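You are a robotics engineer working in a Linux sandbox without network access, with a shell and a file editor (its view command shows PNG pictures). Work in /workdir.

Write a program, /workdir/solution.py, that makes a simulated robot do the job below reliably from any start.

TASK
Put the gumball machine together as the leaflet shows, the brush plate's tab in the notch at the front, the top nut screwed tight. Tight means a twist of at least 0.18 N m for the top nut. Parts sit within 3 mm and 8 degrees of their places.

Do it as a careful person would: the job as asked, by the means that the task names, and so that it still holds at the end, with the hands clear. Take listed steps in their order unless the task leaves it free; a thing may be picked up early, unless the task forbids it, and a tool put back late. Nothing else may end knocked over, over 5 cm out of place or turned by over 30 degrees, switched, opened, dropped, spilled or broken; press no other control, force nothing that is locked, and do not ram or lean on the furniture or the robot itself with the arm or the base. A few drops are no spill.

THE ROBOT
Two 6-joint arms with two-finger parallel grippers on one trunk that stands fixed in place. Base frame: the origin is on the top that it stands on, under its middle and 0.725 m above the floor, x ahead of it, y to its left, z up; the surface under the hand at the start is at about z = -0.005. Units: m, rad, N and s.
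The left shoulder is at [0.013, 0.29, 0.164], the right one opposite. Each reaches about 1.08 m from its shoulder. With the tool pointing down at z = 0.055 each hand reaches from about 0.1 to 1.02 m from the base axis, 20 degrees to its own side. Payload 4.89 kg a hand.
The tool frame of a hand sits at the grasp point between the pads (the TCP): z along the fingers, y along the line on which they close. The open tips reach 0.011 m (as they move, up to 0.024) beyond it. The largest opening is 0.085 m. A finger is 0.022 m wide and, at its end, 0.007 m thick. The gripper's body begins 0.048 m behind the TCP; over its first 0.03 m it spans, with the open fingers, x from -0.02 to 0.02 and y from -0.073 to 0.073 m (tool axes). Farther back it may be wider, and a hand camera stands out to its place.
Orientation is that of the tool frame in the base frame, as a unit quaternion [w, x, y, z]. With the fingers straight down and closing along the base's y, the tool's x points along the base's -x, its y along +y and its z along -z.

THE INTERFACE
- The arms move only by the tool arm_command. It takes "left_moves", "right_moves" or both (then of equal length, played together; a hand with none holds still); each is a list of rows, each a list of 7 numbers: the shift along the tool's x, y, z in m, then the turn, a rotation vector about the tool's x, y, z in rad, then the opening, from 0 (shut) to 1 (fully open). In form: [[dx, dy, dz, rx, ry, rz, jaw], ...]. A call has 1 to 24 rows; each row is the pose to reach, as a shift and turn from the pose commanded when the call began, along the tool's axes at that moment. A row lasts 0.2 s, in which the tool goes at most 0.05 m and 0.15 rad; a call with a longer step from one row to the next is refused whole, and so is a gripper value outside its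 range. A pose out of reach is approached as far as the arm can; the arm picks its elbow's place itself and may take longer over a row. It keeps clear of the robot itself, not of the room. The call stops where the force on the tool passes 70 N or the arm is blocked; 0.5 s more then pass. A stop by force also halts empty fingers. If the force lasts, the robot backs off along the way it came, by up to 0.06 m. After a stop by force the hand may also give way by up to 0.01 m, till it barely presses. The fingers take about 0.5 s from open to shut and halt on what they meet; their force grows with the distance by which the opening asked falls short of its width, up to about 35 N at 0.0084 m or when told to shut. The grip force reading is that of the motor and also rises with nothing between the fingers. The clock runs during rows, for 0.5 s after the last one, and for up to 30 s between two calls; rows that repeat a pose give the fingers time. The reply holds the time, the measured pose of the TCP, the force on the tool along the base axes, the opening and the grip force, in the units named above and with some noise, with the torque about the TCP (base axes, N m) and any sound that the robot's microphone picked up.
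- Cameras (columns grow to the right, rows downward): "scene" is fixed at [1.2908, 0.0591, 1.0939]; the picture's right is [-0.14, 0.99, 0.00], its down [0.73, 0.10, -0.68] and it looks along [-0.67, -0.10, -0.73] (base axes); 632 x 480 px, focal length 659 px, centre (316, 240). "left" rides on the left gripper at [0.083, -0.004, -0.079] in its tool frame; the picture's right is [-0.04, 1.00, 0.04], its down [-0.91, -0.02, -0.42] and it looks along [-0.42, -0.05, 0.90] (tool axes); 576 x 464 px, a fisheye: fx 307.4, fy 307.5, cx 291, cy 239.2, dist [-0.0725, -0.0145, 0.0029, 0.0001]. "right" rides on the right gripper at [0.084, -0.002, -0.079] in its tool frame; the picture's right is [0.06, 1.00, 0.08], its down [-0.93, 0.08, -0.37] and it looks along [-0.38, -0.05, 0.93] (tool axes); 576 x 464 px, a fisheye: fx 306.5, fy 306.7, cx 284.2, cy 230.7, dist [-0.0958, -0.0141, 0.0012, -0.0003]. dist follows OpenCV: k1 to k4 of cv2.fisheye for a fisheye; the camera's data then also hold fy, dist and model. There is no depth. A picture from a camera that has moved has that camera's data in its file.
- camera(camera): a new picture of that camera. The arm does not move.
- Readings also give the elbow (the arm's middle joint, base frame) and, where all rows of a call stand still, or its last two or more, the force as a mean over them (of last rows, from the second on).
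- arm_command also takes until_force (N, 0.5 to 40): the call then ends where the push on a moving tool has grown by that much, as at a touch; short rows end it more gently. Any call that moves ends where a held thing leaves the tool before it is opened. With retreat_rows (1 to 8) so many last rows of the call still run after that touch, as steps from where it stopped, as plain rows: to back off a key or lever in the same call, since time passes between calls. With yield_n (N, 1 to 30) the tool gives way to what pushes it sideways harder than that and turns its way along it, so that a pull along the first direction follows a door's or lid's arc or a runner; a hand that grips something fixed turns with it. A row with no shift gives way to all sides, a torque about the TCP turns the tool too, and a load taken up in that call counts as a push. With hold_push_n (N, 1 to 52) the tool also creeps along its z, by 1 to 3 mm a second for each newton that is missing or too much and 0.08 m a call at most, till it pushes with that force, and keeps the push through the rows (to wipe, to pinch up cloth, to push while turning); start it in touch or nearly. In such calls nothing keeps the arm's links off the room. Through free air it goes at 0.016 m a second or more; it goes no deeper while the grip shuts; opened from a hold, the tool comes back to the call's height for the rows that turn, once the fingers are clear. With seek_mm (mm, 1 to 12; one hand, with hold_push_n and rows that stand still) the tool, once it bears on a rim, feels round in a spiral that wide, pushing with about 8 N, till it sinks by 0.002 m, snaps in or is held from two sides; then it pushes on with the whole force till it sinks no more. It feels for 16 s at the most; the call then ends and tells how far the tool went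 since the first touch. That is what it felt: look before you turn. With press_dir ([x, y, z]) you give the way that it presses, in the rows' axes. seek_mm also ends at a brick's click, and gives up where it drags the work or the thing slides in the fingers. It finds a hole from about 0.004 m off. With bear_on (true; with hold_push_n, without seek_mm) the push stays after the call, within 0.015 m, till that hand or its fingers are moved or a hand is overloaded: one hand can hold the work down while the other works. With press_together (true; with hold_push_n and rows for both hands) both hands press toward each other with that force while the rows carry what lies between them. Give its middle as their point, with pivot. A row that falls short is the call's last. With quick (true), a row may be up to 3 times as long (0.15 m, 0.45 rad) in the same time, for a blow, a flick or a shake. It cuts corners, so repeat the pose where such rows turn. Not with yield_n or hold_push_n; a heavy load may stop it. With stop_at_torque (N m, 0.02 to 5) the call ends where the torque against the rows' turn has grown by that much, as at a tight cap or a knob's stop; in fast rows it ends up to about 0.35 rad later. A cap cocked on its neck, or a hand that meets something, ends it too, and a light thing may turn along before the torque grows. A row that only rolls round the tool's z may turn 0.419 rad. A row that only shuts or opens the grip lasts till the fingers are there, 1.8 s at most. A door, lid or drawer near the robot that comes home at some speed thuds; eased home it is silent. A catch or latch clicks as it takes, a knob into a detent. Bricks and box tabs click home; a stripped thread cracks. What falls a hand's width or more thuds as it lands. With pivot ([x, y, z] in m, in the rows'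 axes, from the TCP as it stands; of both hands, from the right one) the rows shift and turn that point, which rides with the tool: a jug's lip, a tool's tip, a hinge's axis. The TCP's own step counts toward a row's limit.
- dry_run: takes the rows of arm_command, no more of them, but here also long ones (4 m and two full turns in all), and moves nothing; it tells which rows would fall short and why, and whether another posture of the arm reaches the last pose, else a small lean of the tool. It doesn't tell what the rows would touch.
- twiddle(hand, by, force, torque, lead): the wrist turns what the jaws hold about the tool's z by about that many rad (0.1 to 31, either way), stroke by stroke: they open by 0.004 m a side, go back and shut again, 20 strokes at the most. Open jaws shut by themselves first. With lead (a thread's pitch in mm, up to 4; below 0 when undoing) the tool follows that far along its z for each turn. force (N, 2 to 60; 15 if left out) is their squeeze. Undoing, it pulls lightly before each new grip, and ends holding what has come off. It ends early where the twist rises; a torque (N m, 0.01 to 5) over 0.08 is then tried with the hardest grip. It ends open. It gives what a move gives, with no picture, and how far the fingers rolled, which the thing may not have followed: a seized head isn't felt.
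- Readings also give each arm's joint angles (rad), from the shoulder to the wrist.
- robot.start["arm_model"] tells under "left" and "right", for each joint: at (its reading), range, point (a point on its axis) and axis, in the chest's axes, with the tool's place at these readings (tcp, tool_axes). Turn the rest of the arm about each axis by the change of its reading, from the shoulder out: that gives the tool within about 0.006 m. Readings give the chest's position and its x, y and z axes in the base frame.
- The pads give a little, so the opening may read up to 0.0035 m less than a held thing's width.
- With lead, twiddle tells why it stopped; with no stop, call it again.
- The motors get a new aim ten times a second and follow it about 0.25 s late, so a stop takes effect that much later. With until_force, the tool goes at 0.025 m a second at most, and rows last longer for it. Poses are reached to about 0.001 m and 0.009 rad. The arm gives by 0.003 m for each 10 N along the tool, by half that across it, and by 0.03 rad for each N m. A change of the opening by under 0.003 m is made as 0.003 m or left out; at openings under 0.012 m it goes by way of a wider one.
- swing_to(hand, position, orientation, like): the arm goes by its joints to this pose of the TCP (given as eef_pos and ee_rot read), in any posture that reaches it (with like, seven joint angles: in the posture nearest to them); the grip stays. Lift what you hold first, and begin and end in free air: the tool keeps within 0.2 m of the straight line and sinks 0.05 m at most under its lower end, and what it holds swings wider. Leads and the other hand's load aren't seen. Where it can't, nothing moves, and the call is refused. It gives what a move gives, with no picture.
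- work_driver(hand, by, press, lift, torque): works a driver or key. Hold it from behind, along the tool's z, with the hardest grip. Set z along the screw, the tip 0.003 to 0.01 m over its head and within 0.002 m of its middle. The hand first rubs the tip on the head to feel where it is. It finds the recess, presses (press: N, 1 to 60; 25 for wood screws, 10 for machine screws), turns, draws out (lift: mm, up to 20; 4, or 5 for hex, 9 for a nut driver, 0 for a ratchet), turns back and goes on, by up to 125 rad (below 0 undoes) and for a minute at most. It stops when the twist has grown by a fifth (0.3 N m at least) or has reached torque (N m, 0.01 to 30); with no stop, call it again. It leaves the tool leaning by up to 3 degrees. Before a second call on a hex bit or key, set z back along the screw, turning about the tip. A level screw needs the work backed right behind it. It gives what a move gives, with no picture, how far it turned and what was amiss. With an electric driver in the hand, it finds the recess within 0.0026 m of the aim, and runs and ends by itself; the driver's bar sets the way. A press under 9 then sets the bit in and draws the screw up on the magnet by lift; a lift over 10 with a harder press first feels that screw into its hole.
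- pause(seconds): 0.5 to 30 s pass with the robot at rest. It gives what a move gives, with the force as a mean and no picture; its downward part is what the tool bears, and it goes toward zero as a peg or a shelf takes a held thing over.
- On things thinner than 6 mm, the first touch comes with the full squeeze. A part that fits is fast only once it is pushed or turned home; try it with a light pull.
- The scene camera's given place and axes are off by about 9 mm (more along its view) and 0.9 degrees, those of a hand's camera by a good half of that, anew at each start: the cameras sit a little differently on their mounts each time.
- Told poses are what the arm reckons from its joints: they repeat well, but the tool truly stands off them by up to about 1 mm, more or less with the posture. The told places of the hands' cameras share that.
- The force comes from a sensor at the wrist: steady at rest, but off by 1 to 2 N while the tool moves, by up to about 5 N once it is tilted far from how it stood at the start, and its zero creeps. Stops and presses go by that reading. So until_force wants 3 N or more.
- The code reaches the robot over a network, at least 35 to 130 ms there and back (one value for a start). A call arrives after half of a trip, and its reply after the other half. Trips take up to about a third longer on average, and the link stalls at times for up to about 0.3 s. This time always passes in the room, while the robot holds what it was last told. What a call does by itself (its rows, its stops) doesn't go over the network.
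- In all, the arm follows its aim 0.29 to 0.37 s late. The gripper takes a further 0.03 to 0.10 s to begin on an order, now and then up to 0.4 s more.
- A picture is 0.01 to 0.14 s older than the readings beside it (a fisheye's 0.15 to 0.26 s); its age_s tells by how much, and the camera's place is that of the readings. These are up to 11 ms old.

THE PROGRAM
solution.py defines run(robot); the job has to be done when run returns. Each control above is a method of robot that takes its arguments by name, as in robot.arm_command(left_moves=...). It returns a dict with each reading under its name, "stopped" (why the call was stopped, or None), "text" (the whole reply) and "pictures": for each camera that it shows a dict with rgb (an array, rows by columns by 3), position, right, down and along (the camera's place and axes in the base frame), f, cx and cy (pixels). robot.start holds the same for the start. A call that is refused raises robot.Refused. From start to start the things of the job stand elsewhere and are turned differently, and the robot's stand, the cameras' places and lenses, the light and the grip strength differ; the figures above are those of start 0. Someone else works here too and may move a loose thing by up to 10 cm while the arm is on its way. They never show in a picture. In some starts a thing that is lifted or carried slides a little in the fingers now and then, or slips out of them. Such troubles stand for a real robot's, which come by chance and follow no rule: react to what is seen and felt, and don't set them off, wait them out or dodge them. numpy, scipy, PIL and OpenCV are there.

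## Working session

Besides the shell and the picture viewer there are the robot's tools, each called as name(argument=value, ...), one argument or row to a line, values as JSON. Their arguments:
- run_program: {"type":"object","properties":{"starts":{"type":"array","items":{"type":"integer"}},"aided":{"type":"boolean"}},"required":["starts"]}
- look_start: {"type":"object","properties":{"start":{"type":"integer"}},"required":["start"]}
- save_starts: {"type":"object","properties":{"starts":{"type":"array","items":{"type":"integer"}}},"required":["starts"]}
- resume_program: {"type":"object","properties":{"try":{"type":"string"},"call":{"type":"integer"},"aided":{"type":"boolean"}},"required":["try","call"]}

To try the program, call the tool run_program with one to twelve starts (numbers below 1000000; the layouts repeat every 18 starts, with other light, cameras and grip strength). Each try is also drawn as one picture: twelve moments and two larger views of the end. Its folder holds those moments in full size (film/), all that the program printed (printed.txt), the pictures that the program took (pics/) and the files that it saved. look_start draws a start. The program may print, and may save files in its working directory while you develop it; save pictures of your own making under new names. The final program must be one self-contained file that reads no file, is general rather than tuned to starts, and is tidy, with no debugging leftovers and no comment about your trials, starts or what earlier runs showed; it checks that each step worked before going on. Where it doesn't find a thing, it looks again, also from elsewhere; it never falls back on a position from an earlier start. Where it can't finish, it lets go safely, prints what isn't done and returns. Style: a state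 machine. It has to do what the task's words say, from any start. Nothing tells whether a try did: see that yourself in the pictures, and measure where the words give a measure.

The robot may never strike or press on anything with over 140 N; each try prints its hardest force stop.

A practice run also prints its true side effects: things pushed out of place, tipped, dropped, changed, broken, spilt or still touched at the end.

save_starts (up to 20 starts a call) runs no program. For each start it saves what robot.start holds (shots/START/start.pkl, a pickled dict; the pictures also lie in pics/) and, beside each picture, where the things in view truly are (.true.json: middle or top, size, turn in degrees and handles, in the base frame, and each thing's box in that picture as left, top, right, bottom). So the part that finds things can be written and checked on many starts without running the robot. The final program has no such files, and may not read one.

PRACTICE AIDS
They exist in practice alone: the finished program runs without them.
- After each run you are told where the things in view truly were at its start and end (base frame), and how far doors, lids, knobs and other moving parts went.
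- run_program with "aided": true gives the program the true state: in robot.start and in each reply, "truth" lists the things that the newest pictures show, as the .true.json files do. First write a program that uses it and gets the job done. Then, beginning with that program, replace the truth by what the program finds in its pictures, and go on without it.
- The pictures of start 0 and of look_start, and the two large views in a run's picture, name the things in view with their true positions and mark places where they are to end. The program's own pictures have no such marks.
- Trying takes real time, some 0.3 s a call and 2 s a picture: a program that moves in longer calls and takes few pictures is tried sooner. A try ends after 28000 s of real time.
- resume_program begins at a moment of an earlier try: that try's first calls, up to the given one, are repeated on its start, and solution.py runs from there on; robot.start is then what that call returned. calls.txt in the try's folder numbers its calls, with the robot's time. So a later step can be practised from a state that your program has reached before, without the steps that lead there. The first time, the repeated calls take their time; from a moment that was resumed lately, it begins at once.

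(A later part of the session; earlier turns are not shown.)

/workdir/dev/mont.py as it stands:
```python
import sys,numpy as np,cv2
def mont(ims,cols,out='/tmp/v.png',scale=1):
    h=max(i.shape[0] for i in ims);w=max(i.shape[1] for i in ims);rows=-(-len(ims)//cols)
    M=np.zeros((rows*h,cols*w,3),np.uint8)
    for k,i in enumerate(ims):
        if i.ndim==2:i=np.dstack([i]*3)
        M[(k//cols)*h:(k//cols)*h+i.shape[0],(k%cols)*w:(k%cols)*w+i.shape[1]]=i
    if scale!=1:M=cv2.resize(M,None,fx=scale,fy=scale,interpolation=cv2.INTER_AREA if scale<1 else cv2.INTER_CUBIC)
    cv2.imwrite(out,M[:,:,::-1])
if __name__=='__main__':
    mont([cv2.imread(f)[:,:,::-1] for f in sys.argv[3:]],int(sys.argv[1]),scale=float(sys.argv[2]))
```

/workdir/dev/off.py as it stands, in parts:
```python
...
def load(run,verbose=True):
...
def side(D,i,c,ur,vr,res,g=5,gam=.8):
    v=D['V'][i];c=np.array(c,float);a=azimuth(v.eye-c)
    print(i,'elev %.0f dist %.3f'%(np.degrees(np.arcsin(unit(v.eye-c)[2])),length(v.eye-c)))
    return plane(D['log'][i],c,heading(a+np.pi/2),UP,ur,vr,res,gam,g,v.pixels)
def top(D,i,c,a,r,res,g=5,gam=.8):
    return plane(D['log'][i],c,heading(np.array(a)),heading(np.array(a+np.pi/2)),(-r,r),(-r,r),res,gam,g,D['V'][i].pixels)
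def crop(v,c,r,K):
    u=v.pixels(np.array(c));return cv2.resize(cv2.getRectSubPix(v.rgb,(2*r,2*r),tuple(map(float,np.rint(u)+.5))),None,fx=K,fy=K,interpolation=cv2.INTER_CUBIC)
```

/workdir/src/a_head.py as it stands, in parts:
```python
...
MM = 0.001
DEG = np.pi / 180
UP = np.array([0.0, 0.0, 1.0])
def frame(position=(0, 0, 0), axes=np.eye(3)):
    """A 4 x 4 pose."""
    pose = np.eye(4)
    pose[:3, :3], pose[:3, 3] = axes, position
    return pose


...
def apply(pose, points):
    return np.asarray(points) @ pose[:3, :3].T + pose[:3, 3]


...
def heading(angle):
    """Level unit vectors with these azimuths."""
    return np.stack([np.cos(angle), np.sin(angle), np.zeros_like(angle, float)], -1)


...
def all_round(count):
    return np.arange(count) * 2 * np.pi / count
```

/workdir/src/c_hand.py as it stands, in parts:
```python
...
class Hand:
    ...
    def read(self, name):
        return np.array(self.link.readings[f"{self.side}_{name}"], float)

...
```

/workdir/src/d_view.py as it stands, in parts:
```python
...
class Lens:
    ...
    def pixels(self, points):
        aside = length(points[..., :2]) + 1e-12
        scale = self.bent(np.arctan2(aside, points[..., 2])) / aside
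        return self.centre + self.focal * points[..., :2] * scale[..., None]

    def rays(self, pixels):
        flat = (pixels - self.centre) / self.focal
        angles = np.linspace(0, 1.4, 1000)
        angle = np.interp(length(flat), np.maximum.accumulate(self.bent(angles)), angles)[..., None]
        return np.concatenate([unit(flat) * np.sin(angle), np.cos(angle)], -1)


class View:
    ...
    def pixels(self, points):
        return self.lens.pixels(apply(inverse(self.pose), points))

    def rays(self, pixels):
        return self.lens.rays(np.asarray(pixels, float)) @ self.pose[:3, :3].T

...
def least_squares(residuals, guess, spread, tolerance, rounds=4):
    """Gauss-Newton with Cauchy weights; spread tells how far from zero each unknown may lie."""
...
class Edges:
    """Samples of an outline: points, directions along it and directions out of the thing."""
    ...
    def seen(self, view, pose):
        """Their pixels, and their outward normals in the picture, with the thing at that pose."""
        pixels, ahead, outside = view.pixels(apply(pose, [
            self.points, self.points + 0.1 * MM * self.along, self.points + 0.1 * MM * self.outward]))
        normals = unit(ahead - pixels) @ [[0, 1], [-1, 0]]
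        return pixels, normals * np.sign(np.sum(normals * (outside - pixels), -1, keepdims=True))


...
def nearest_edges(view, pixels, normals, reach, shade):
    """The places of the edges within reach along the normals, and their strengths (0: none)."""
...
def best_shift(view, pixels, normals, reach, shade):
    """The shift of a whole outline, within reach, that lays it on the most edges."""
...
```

run_program(
  starts=[24],
  aided=true,
)

```text
start 24: the program ran to its end; ended at 232 s after 99 calls; force stops 0; side effects: none; picture: runs/008_start24/film.png
truly, at the start (base frame, m): candy wheel middle [0.766, -0.24, 0.008], turned 168.0 degrees; brush plate middle [0.643, 0.028, 0.003], turned -16.0 degrees; rod sleeve middle [0.778, -0.092, 0.034], turned 170.0 degrees; gasket middle [0.573, -0.559, -0.002], turned 88.0 degrees; globe middle [0.666, 0.158, 0.052], turned -12.0 degrees; gumball machine lid middle [0.606, -0.377, 0.01], turned 14.0 degrees; top nut middle [0.443, -0.095, 0.006], turned 174.0 degrees; leaflet middle [0.291, -0.401, 0.123], turned 91.0 degrees; gumball machine base middle [0.623, -0.177, 0.108], turned 103.0 degrees; thumb nut middle [0.512, 0.372, 0.008], turned -56.0 degrees; scrap tray middle [0.664, 0.387, 0.006], turned 75.0 degrees
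truly, at the end (base frame, m): candy wheel middle [0.766, -0.24, 0.008], turned 168.0 degrees; brush plate middle [0.643, 0.028, 0.003], turned -16.0 degrees; rod sleeve middle [0.778, -0.092, 0.034], turned 170.0 degrees; gasket middle [0.573, -0.559, -0.002], turned 88.0 degrees; globe middle [0.666, 0.158, 0.052], turned -12.0 degrees; gumball machine lid middle [0.606, -0.377, 0.01], turned 14.0 degrees; top nut middle [0.443, -0.095, 0.006], turned 174.0 degrees; gumball machine base middle [0.623, -0.177, 0.108], turned 103.0 degrees; leaflet middle [0.357, 0.59, 0.123], turned 84.0 degrees; thumb nut middle [0.531, 0.502, 0.008], turned -18.0 degrees; leaflet middle [0.291, -0.401, 0.123], turned 91.0 degrees
around 40.70248007774353
0.06 0.0599
0.04 0.04
0.025 0.0252
0.015 0.0151
0.007 0.0064
0 0.0
0.085 0.0851
no path right [-0.11  0.42  0.21 -1.11 -0.91] 2.5
none candy wheel -52 0.0007446769578120585
none candy wheel 48 0.0027136851481689706
no path right [-0.22  0.71  0.34  2.31 -0.91] 2.6
183.35313034057617
```

```bash
cd /workdir; cat > /tmp/a.py <<'E'
exec(open('dev/off.py').read())
D=load('008');E=load('006');V=D['V']
print([(i,p['tag'][-9:]) for i,p in enumerate(D['log'])][20:])
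z=-.006;B=np.array([.623,-.177,z])-.006*heading(np.array(13*DEG))
I=lambda t:[i for i,p in enumerate(D['log']) if p['tag'].endswith(t)]
ims=[side(D,I('base -52')[0],B,(-120,120),(-5,235),.46,10),top(D,I('base 25')[0],B+.095*UP,13*DEG,78,.3,10),crop(V[I('base -30')[0]],B+.1*UP,130,2),
 side(D,I('wheel -30')[0],[.766,-.24,z],(-52,52),(-35,69),.2),side(E,23,[.778,-.092,z],(-47,47),(-8,86),.18),side(E,18,[.606,-.377,z],(-57,57),(-35,79),.22)]
mont(ims,3)
E
python3 /tmp/a.py
```

```text
left 3645 0.775 [ 3.2103  1.6954 -5.3117] [-0.0313  0.0136  0.4562]
right 3705 0.65 [ 3.1735  5.9426 -2.3432] [-0.6645 -0.2406  0.2617]
left 3643 0.525 [ 0.2921 -0.5893 -3.886 ] [0.2269 0.3323 0.3304]
right 4927 0.6875 [ 0.9294 -2.6567 -0.6076] [-0.1377  0.2799 -0.4336]
[(20, 'jaw'), (21, 'gasket 25'), (22, 'gasket 25'), (23, 'asket -30'), (24, 'asket -30'), (25, 'asket -52'), (26, 'gasket 48'), (27, 'gasket 48'), (28, ' wheel 25'), (29, ' wheel 25'), (30, 'wheel -30'), (31, 'wheel -30'), (32, 'e base 25'), (33, 'e base 25'), (34, ' base -30'), (35, ' base -30'), (36, ' base -52'), (37, 'e base 48'), (38, 'e base 48')]
36 elev 38 dist 0.300
30 elev 44 dist 0.147
23 elev 31 dist 0.188
18 elev 25 dist 0.167
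```

View /tmp/v.png

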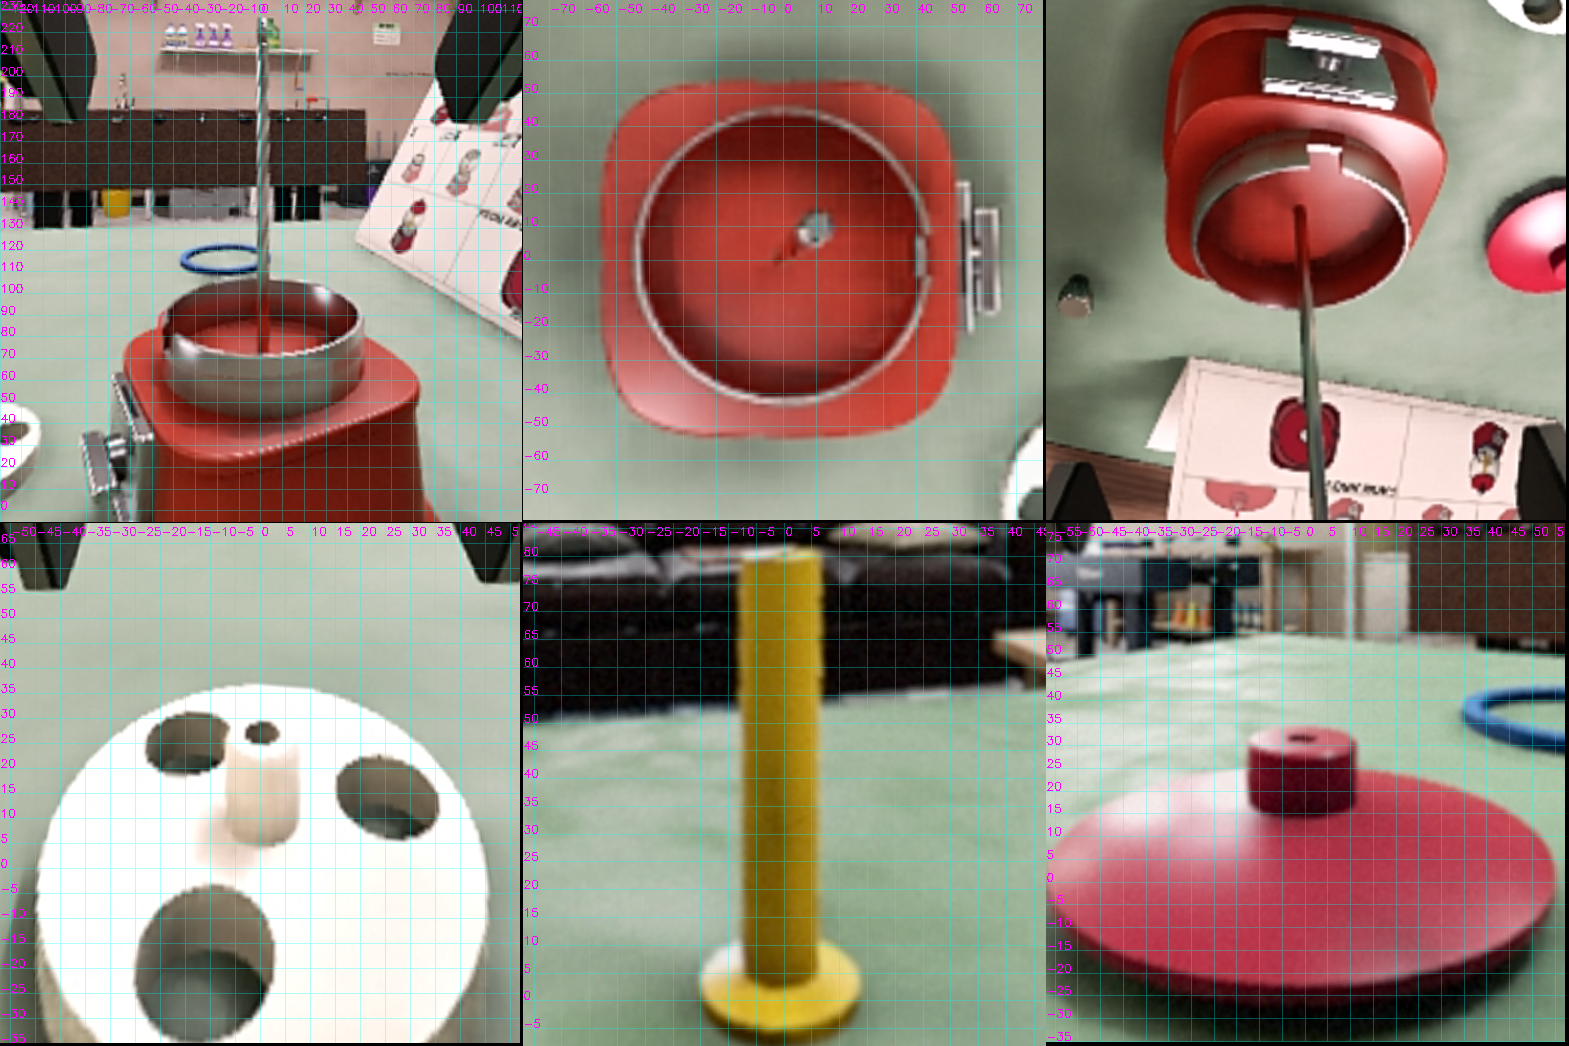

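```bash
cd /workdir; cat > dev/dims.py <<'E'
exec(open('/workdir/dev/off.py').read())
def circ(r,z,sg,n=90):
    a=all_round(n);return Edges(r*heading(a)+z*UP,heading(a+np.pi/2),sg*heading(a))
def fitc(name,views,c,r,z,sg,shade,sel='all',fix=()):
    x=np.array([c[0],c[1],r*MM,z*MM-.006]);sp=np.array([1e-7 if k in fix else 1. for k in 'xyrz'])
    for it,reach in enumerate((4,3,2,2)):
        obs=[]
        for v in views:
            e=circ(x[2],x[3],sg);P=frame([*x[:2],0]);f=np.sum((v.eye-apply(P,e.points))*e.outward,1)
            m={'all':f==f,'away':f<0,'facing':f>0}[sel]
            if m.sum()<5: continue
            px,nr=e[m].seen(v,P)
            if it==0: px+=best_shift(v,px,nr,4,shade)
            fo,st=nearest_edges(v,px,nr,reach,shade);k=st>max(4,.3*np.median(st));obs.append((v,np.flatnonzero(m)[k],fo[k],nr[k]))
        def res(d,split=False):
            y=x+d;p=circ(y[2],y[3],sg).points+[*y[:2],0];o=[np.sum((v.pixels(p[i])-f)*n,1) for v,i,f,n in obs];return o if split else np.concatenate(o)
        x=x+least_squares(res,np.zeros(4),sp,.6)
    print(f'{name:14s} xy {x[0]*1e3:.2f} {x[1]*1e3:.2f} r {x[2]*1e3:.2f} z {x[3]*1e3+6:.2f}',[round(float(np.median(abs(o))),2) for o in res(0,True)]);return x
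E
cat > /tmp/a.py <<'E'
exec(open('dev/dims.py').read())
D=load('008',0);E=load('006',0);V=D['V'];W=E['V']
RED=(1,-1,0);BL=(0,-1,1);YE=(1,0,-1);WH=(.5,0,.5)
g=V[21:28];c=(.573,-.559)
fitc('gasket out top',g,c,54.5,7.5,1,BL,'away');fitc('gasket out bot',g,c,54.5,0,1,BL,'facing');fitc('gasket in top',g,c,45,7.5,-1,BL,'away');fitc('gasket in bot',g,c,45,0,-1,BL,'facing')
g=V[28:32];c=(.766,-.24)
fitc('wheel rim',g,c,41.5,10,1,WH);fitc('wheel bore',g,c,3.2,27,-1,WH)
g=W[14:19];c=(.606,-.377)
fitc('lid rim',g,c,52.5,7,1,(1,-.8,0),'away');fitc('lid knob',g,c,12,31,1,None);fitc('lid bore',g,c,3.2,31,-1,(1,0,0))
g=W[19:24];c=(.778,-.092)
fitc('sl flange',g,c,14,2.5,1,YE,'away');fitc('sl top',g[:4],c,7.3,80,1,None);fitc('sl bore',g[:4],c,3.2,80,-1,(1,1,0))
x=W[24];P=x.eye+x.rays([ (222/2.4-110)+x.pixels(np.array([.643,.028,.003]))[0],(182/2.4-110)+x.pixels(np.array([.643,.028,.003]))[1]])*.127;print(P)
g=W[24:29];pl=fitc('pl bore',g,P,7.3,17,-1,WH);fitc('pl hub',g,P,11,17,1,None)
fitc('nut',W[29:33],(.443,-.095),12,24,1,None)
B=np.array([.623,-.177,-.006])-.009*heading(np.array(13*DEG));g=V[32:39]
b=fitc('collar in',g,B,42,92,-1,(0,1,1));fitc('collar out',g,B,44.5,92,1,(0,1,1),'away');fitc('rod',[V[i] for i in(32,33,37,38)],B,3,227,1,None)
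z=-.006;G=np.array([.666,.158,z])
ims=[top(E,24,[*pl[:2],z+.0015],-106*DEG,52,.2),top(D,28,[.766,-.24,z+.01],168*DEG,52,.2),top(D,33,[*b[:2],z+.066],13*DEG,78,.3,10),
 side(E,38,G,(-78,78),(-20,136),.3,10,1.3),crop(W[34],G+.057*UP,104,2.5),crop(W[39],G+.057*UP,104,2.5)]
mont(ims,3)
E
python3 /tmp/a.py
```

```text
gasket out top xy 572.98 -559.09 r 54.30 z 7.26 [0.11, 0.51, 0.19, 0.49, 0.31, 0.16, 0.32]
gasket out bot xy 573.00 -559.33 r 54.13 z 0.93 [0.17, 0.19, 0.14]
gasket in top  xy 572.90 -559.31 r 46.69 z 7.40 [0.28, 0.2, 0.21]
gasket in bot  xy 572.97 -559.50 r 47.23 z 0.53 [0.41, 0.8, 0.44, 0.55, 0.21, 0.52, 0.56]
wheel rim      xy 765.73 -239.34 r 41.28 z 11.69 [0.56, 0.22, 0.32, 0.19]
wheel bore     xy 765.76 -239.34 r 3.29 z 27.59 [0.54, 0.24, 0.17, 0.27]
lid rim        xy 606.43 -376.17 r 52.52 z 10.14 [0.08, 0.23, 0.2, 0.3, 0.25]
lid knob       xy 606.47 -376.53 r 11.90 z 31.13 [0.38, 0.35, 0.65, 0.54, 0.7]
lid bore       xy 606.37 -376.16 r 3.17 z 31.84 [0.15, 0.19, 0.12, 0.16, 0.32]
sl flange      xy 777.24 -90.65 r 14.13 z 5.12 [0.32, 0.13, 0.14, 0.35, 0.2]
sl top         xy 777.17 -90.72 r 7.08 z 80.90 [0.22, 0.15, 0.23, 0.17]
sl bore        xy 777.12 -90.72 r 3.07 z 80.92 [0.24, 0.2, 0.35, 0.17]
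[0.6466 0.0429 0.0136]
pl bore        xy 646.91 43.61 r 8.19 z 17.70 [0.31, 0.37, 0.15, 0.44, 0.94]
pl hub         xy 645.73 42.42 r 10.29 z 16.99 [0.46, 0.51, 0.52, 0.82, 0.35]
nut            xy 442.53 -94.80 r 10.90 z 24.43 [0.3, 0.26, 0.3, 0.38]
collar in      xy 616.57 -177.63 r 42.60 z 93.24 [0.4, 0.29, 0.35, 0.61, 0.39, 0.34, 0.2]
collar out     xy 616.66 -177.56 r 45.09 z 95.02 [0.32, 0.3, 0.56, 1.28, 0.4, 0.19, 0.19]
rod            xy 616.67 -178.17 r 2.82 z 225.25 [0.32, 0.35, 0.61, 1.3]
38 elev 33 dist 0.247
```

View /tmp/v.png

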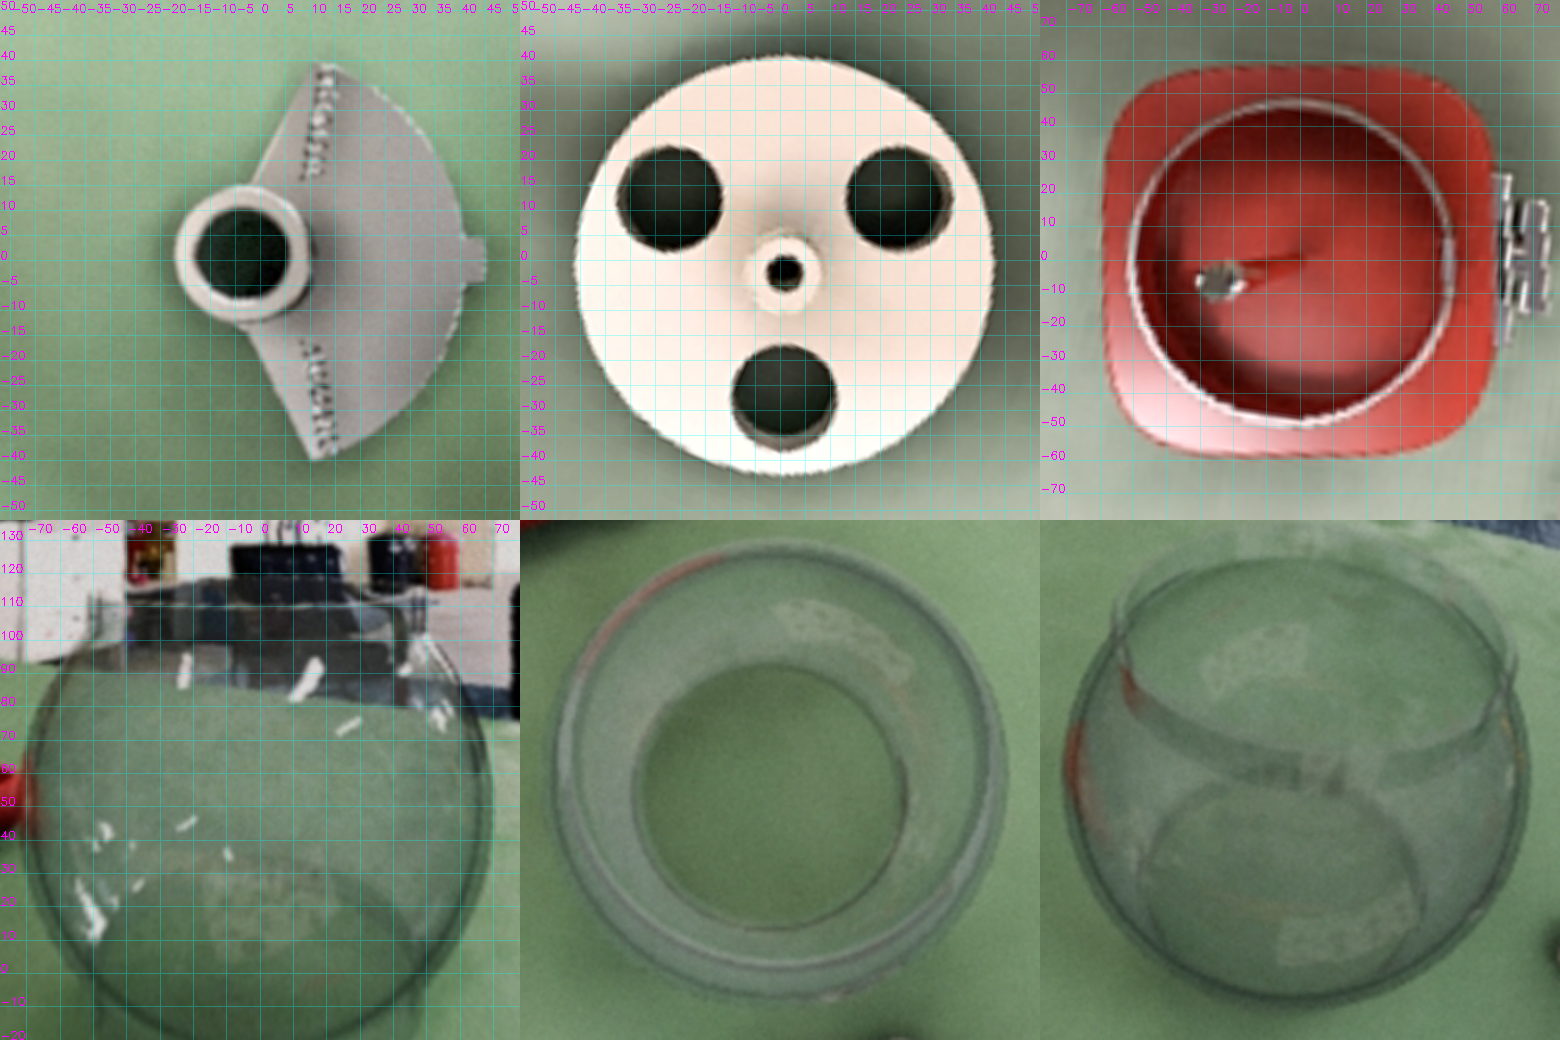

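```bash
cd /workdir; ls; ls src dev runs; cat src/a_head.py src/b_plan.py
```

```text
dev
pics
runs
shots
solution.py
src
start0
dev:
cam0.py
dims.py
harness.py
mini.py
mont.py
off.py

runs:
002_start13
003_start13
004_start6
006_start6
007_start6
008_start24

src:
a_head.py
b_plan.py
c_hand.py
d_view.py
"""Put the gumball machine together: wheel, brush plate, sleeve, gasket, globe, lid, top nut.

The job is a state machine (class Job, at the end of the file). Below it lie, in this order:
geometry, arm kinematics and path planning, the hands, pictures, the parts' outlines and
their fit to pictures, and the search for things on the table. Units are m, rad, N and s.
"""
import itertools
from dataclasses import dataclass, field

import cv2
import numpy as np
from scipy import ndimage
from scipy.spatial.transform import Rotation


class Trouble(Exception):
    """A step did not work; the state machine decides how to go on."""


# ---------------------------------------------------------------------------------------------
# Geometry
# ---------------------------------------------------------------------------------------------

MM = 0.001
DEG = np.pi / 180
UP = np.array([0.0, 0.0, 1.0])


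def frame(position=(0, 0, 0), axes=np.eye(3)):
    """A 4 x 4 pose."""
    pose = np.eye(4)
    pose[:3, :3], pose[:3, 3] = axes, position
    return pose


def rotation(vector):
    return cv2.Rodrigues(np.asarray(vector, float))[0]


def rotation_vector(axes):
    return Rotation.from_matrix(axes).as_rotvec()


def inverse(pose):
    return frame(-pose[:3, :3].T @ pose[:3, 3], pose[:3, :3].T)


def apply(pose, points):
    return np.asarray(points) @ pose[:3, :3].T + pose[:3, 3]


def shifted(pose, shift):
    return frame(shift) @ pose


def turned(pose, vector, about):
    """The pose turned by a rotation vector about a point, both in the base frame."""
    axes = rotation(vector)
    return frame(about - axes @ about, axes) @ pose


def upright(position, yaw=0.0):
    return frame(position, rotation(yaw * UP))


def yaw_of(pose):
    return np.arctan2(pose[1, 0], pose[0, 0])


def tilt_of(pose):
    return np.arccos(np.clip(pose[2, 2], -1, 1))


def heading(angle):
    """Level unit vectors with these azimuths."""
    return np.stack([np.cos(angle), np.sin(angle), np.zeros_like(angle, float)], -1)


def azimuth(vector):
    return np.arctan2(vector[..., 1], vector[..., 0])


def wrap(angle):
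    return (angle + np.pi) % (2 * np.pi) - np.pi


def length(vectors):
    return np.linalg.norm(vectors, axis=-1)


def unit(vectors):
    return vectors / (length(vectors)[..., None] + 1e-12)


def all_round(count):
    return np.arange(count) * 2 * np.pi / count


# ---------------------------------------------------------------------------------------------
# Arm kinematics and path planning
#
# A "stance" is (swing, reach, height, turn, lean): the azimuth of the arm's plane, the place of
# the wrist in that plane, the azimuth (from that plane) toward which the hand's back leans, and
# that lean. With a positive lean the hand's camera comes to stand over the finger tips.
# ---------------------------------------------------------------------------------------------

UPPER_ARM, FOREARM, WRIST_SIDE, WRIST_OUT, WRIST_TO_TCP = 0.425, 0.392, 0.134, 0.1, 0.242
SWING, REACH, HEIGHT, TURN, LEAN = range(5)
STANCE_METRES = np.array([0.6, 1.0, 1.0, 0.22, 0.26])
MAX_OPENING = 0.085
PAD_HALF_WIDTH, PAD_TIP = 0.011, 0.0235

# Balls that cover an arm: share of the upper arm, of the forearm, offset sideways and along
# the second wrist axis, radius.
ARM_BALLS = np.array(
    [(0, 0, side, 0, 0.063) for side in (0.0, 0.06, 0.1, 0.13, 0.158)]
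    + [(along, 0, 0.138, 0, 0.058) for along in np.linspace(0.12, 0.88, 8)]
    + [(1, 0, side, 0, 0.068) for side in (0.155, 0.11, 0.06, 0.02)]
    + [(1, along, 0.007, 0, 0.05) for along in np.linspace(0.14, 0.88, 8)]
    + [(1, 1, side, 0, 0.05) for side in (-0.015, 0.03, 0.08)]
    + [(1, 1, WRIST_SIDE, out, 0.05) for out in (-0.02, 0.015, 0.055)])
SHOULDER_BALLS, UPPER_BALLS, FOREARM_BALLS = 5, 13, 22

# Balls (x, y, z, radius) that cover the mast between the arms.
MAST_BALLS = np.array(
    [(0, 0, 0.03, 0.06), (0.04, 0, 0.08, 0.04), (-0.05, 0, 0.09, 0.04), (-0.09, 0, 0.09, 0.04)]
    + [(-0.01 - 0.165 * up, 0, 0.09 + 0.69 * up, 0.035) for up in np.linspace(0, 1, 20)]
    + [(-0.13, y, 0.85, 0.07) for y in (-0.05, 0.05)])


def tool_axes(yaw, lean):
    """Tool axes (columns) of a hand whose back leans toward the azimuth yaw."""
    yaw, lean = np.broadcast_arrays(yaw, lean)
    back, cos, sin = heading(yaw), np.cos(lean)[..., None], np.sin(lean)[..., None]
    return np.stack([sin * UP - cos * back, heading(yaw + np.pi / 2), -sin * back - cos * UP], -1)


def hand_balls(opening, camera):
    """Balls (x, y, z, radius) in the tool frame that cover a hand; the pads come last."""
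    half = opening / 2
    balls = [(0, 0, z, 0.05) for z in (-0.262, -0.23, -0.195, -0.16)]
    balls += [(0, 0, -0.122, 0.045), (0, 0, -0.072, 0.03), (-0.044, 0, -0.098, 0.028),
              (camera[0], camera[1], camera[2] - 0.022, 0.026)]
    for y, z, radius in ((0.05, -0.08, 0.026), (0.05, -0.055, 0.026), (half + 0.018, -0.03, 0.023),
                         (half + 0.006, -0.008, 0.015), (half + 0.005, 0.011, 0.016)):
        balls += [(0, y, z, radius), (0, -y, z, radius)]
    return np.array(balls)


class Kinematics:
    """One arm; the left one is the mirror image of the right one."""

    def __init__(self, side, start):
        model = start["arm_model"][side]
        self.mirror = 1 if side == "right" else -1
        self.shoulder = np.add(model["point"][0], start["chest position"])
        self.limits = np.delete(model["range"], 2, 0) + [0.07, -0.07]

    def stance(self, tcp, yaw, lean, backward=False):
        """Stances that put the TCP at these places; all arguments broadcast."""
        wrist = tcp - WRIST_TO_TCP * tool_axes(yaw, lean)[..., 2]
        out = (wrist - self.shoulder)[..., :2]
        reach = np.sqrt(np.maximum(length(out) ** 2 - WRIST_SIDE ** 2, 0)) * (-1 if backward else 1)
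        swing = wrap(azimuth(out) - self.mirror * np.arctan2(WRIST_SIDE, reach))
        return np.stack(np.broadcast_arrays(swing, reach, wrist[..., 2], wrap(yaw - swing), lean), -1)

    def stance_of(self, pose, backward=False):
        lean = np.arctan2(pose[2, 0], -pose[2, 2])
        return self.stance(pose[:3, 3], azimuth(pose[:3, 1]) - np.pi / 2, lean, backward)

    def tool(self, stances):
        """TCP and tool axes."""
        swing, reach, height, turn, lean = np.moveaxis(stances, -1, 0)
        axes = tool_axes(swing + turn, lean)
        wrist = (self.shoulder * [1, 1, 0] + reach[..., None] * heading(swing) + height[..., None] * UP
                 + self.mirror * WRIST_SIDE * heading(swing + np.pi / 2))
        return wrist + WRIST_TO_TCP * axes[..., 2], axes

    def pose(self, stance):
        return frame(*self.tool(stance))

    def joints(self, stances):
        """Joint angles of stances (N x 5), and which of them the arm reaches with ease."""
        swing, reach, height, turn, lean = stances.T
        axes = tool_axes(self.mirror * turn, lean)
        pitch = np.arctan2(-axes[:, 0, 2], -axes[:, 2, 2])
        outward = np.stack([np.cos(pitch), 0 * pitch, -np.sin(pitch)], -1)
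        ahead = reach - WRIST_OUT * outward[:, 0]
        above = height - WRIST_OUT * outward[:, 2] - self.shoulder[2]
        bend = (ahead ** 2 + above ** 2 - UPPER_ARM ** 2 - FOREARM ** 2) / (2 * UPPER_ARM * FOREARM)
        elbow = np.arccos(np.clip(bend, -1, 1))
        lift = np.arctan2(ahead, above) - np.arctan2(FOREARM * np.sin(elbow),
                                                     UPPER_ARM + FOREARM * np.cos(elbow))
        roll = np.arctan2(np.sum(outward * axes[..., 1], -1), -np.sum(outward * axes[..., 0], -1))
        joints = np.stack([self.mirror * swing, lift, elbow, lift + elbow - pitch,
                           np.arccos(axes[:, 1, 2]), roll], -1)
        inside = np.all((joints > self.limits[:, 0]) & (joints < self.limits[:, 1]), -1)
        return joints, inside & (elbow > 0.3) & (np.abs(reach) > 0.07) & (joints[:, 4] < 2.46)

    def balls(self, stances, in_tool):
        """Centres (N x B x 3) and radii of the balls that cover the arm and ride on its tool."""
        joints, _ = self.joints(stances)
        ahead = heading(stances[:, SWING])

        def in_plane(angle):
            return np.sin(angle)[:, None] * ahead + np.cos(angle)[:, None] * UP

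        forearm = joints[:, 1] + joints[:, 2]
        links = np.stack([UPPER_ARM * in_plane(joints[:, 1]), FOREARM * in_plane(forearm),
                          self.mirror * heading(stances[:, SWING] + np.pi / 2),
                          in_plane(forearm - joints[:, 3] + np.pi / 2)], 1)
        tcp, axes = self.tool(stances)
        centres = np.concatenate([self.shoulder + ARM_BALLS[:, :4] @ links,
                                  tcp[:, None] + in_tool[:, :3] @ axes.transpose(0, 2, 1)], 1)
        return centres, np.concatenate([ARM_BALLS[:, 4], in_tool[:, 3]])


def ball_gaps(centres, others, radii):
    """Distance of each centre (N x B x 3) from the nearest of other balls (M x 3 or N x M x 3)."""
    squares = (np.sum(centres ** 2, -1)[..., None] + np.sum(others ** 2, -1)[..., None, :]
               - 2 * centres @ np.swapaxes(others, -1, -2))
    return np.min(np.sqrt(np.maximum(squares, 0)) - radii, -1)


class Space:
    """The free room of one arm, with paths through it.

    posts are upright cylinders (x, y, radius, top); solids are convex, each given by its planes
    (outward normal, offset); balls cover the rest of the robot; load covers what the hand holds.
    """

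    CLUTTER_HEIGHT = 0.045

    def __init__(self, arm, hand, load, table, posts, solids, balls):
        self.arm, self.table, self.solids = arm, table, solids
        self.in_tool = np.concatenate([hand, load])
        self.posts = np.reshape(posts, (-1, 4))
        self.balls = np.concatenate([balls, MAST_BALLS])
        self.pads_from = len(ARM_BALLS) + len(hand) - 4
        self.random = np.random.default_rng(0)

    def clearance(self, stances):
        """Least gap between the arm and anything else; -1 for a stance out of reach."""
        shape, stances = np.shape(stances)[:-1], np.reshape(stances, (-1, 5))
        result = np.full(len(stances), -1.0)
        reached = np.flatnonzero(self.arm.joints(stances)[1])
        for first in range(0, len(reached), 200):
            batch = reached[first:first + 200]
            result[batch] = self.gaps(stances[batch]).min(1)
        return result.reshape(shape)

    def gaps(self, stances):
        centres, radii = self.arm.balls(stances, self.in_tool)
        gaps = ball_gaps(centres, self.balls[:, :3], self.balls[:, 3])
        for x, y, radius, top in self.posts:
            aside, above = length(centres[..., :2] - (x, y)) - radius, centres[..., 2] - top
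            gaps = np.minimum(gaps, np.hypot(np.maximum(aside, 0), np.maximum(above, 0)))
        for planes in self.solids:
            gaps = np.minimum(gaps, np.max(centres @ planes[:, :3].T - planes[:, 3], -1))

        def limit(balls, distance):
            gaps[:, balls] = np.minimum(gaps[:, balls], distance)

        links, hand = slice(SHOULDER_BALLS, len(ARM_BALLS)), slice(len(ARM_BALLS), self.pads_from)
        limit(links, centres[:, links, 2] - self.table - self.CLUTTER_HEIGHT)
        limit(hand, centres[:, hand, 2] - self.table + 0.02)
        wrist, gripper = slice(FOREARM_BALLS, None), slice(len(ARM_BALLS) + 4, None)
        foot = self.arm.shoulder - np.outer([0.06, 0.13], UP)
        limit(wrist, ball_gaps(centres[:, wrist], foot, np.array([0.075, 0.1])))
        limit(wrist, ball_gaps(centres[:, wrist], centres[:, :UPPER_BALLS], radii[:UPPER_BALLS]))
        forearm = slice(UPPER_BALLS, FOREARM_BALLS + 3)
        limit(gripper, ball_gaps(centres[:, gripper], centres[:, forearm], radii[forearm]))
        gaps -= radii
        gaps[:, :SHOULDER_BALLS + 2] *= 4       # the shoulder moves on a fixed circle: it needs less room
        return gaps

    @staticmethod
    def line(start, goal, step=0.012):
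        count = int(length((goal - start) * STANCE_METRES) / step) + 2
        return np.linspace(start, goal, count)

    def path(self, start, goal):
        """Stances from start to goal with as wide a berth as can be had, or None."""
        ends = np.array([start, goal])
        room = self.clearance(ends)
        if room[1] < 0:
            return None
        room[0] = self.gaps(ends[:1]).min()

        def checker(berth):
            def free(first, second):
                stances = self.line(first, second)
                apart = length((stances[:, None] - ends) * STANCE_METRES)
                needed = np.minimum(berth, np.min(room - 0.003 + 0.25 * np.maximum(apart - 0.05, 0), 1))
                return np.all((self.clearance(stances) >= needed) | (apart[:, 0] < 0.02))
            return free

        for berth, search in ((0.04, self.arch), (0.025, self.arch), (0.025, self.tree),
                              (0.012, self.arch), (0.012, self.tree), (0.002, self.tree)):
            free = checker(berth)
            path = search(start, goal, free)
            if path:
                return self.shortened(path, free)
        return None

    @staticmethod
    def arch(start, goal, free):
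        """Up, across and down, as low as will do."""
        for rise in (0.0, 0.05, 0.1, 0.16, 0.22):
            first, last = start.copy(), goal.copy()
            first[HEIGHT] = last[HEIGHT] = max(start[HEIGHT], goal[HEIGHT]) + rise
            if free(first, last) and free(start, first) and free(last, goal):
                return [start, first, last, goal]
        return None

    def tree(self, start, goal, free):
        """Two random trees, grown from both ends till they meet."""
        low, high = np.minimum(start, goal), np.maximum(start, goal)
        low[:LEAN] = np.minimum(low[:LEAN], [low[SWING] - 0.7, 0.15, 0.3, -2.9])
        high[:LEAN] = np.maximum(high[:LEAN], [high[SWING] + 0.7, 0.75, 0.72, 2.9])
        trees = [[[start]], [[goal]]]
        for attempt in range(500):
            target = self.random.uniform(low, high)
            tips = {}
            for which in (attempt % 2, 1 - attempt % 2):
                branches = trees[which]
                apart = length((np.array([branch[-1] for branch in branches]) - target) * STANCE_METRES)
                branch = branches[np.argmin(apart)]
                for stance in self.line(branch[-1], target, 0.08)[1:]:
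                    if not free(branch[-1], stance):
                        break
                    branch = branch + [stance]
                    branches.append(branch)
                tips[which], target = branch, branch[-1]
            if np.allclose(tips[0][-1], tips[1][-1]):
                return tips[0] + tips[1][-2::-1]
        return None

    @staticmethod
    def shortened(path, free):
        kept, here = [path[0]], 0
        while here < len(path) - 1:
            here = next(there for there in range(len(path) - 1, here, -1)
                        if there == here + 1 or free(path[here], path[there]))
            kept.append(path[here])
        return kept
```

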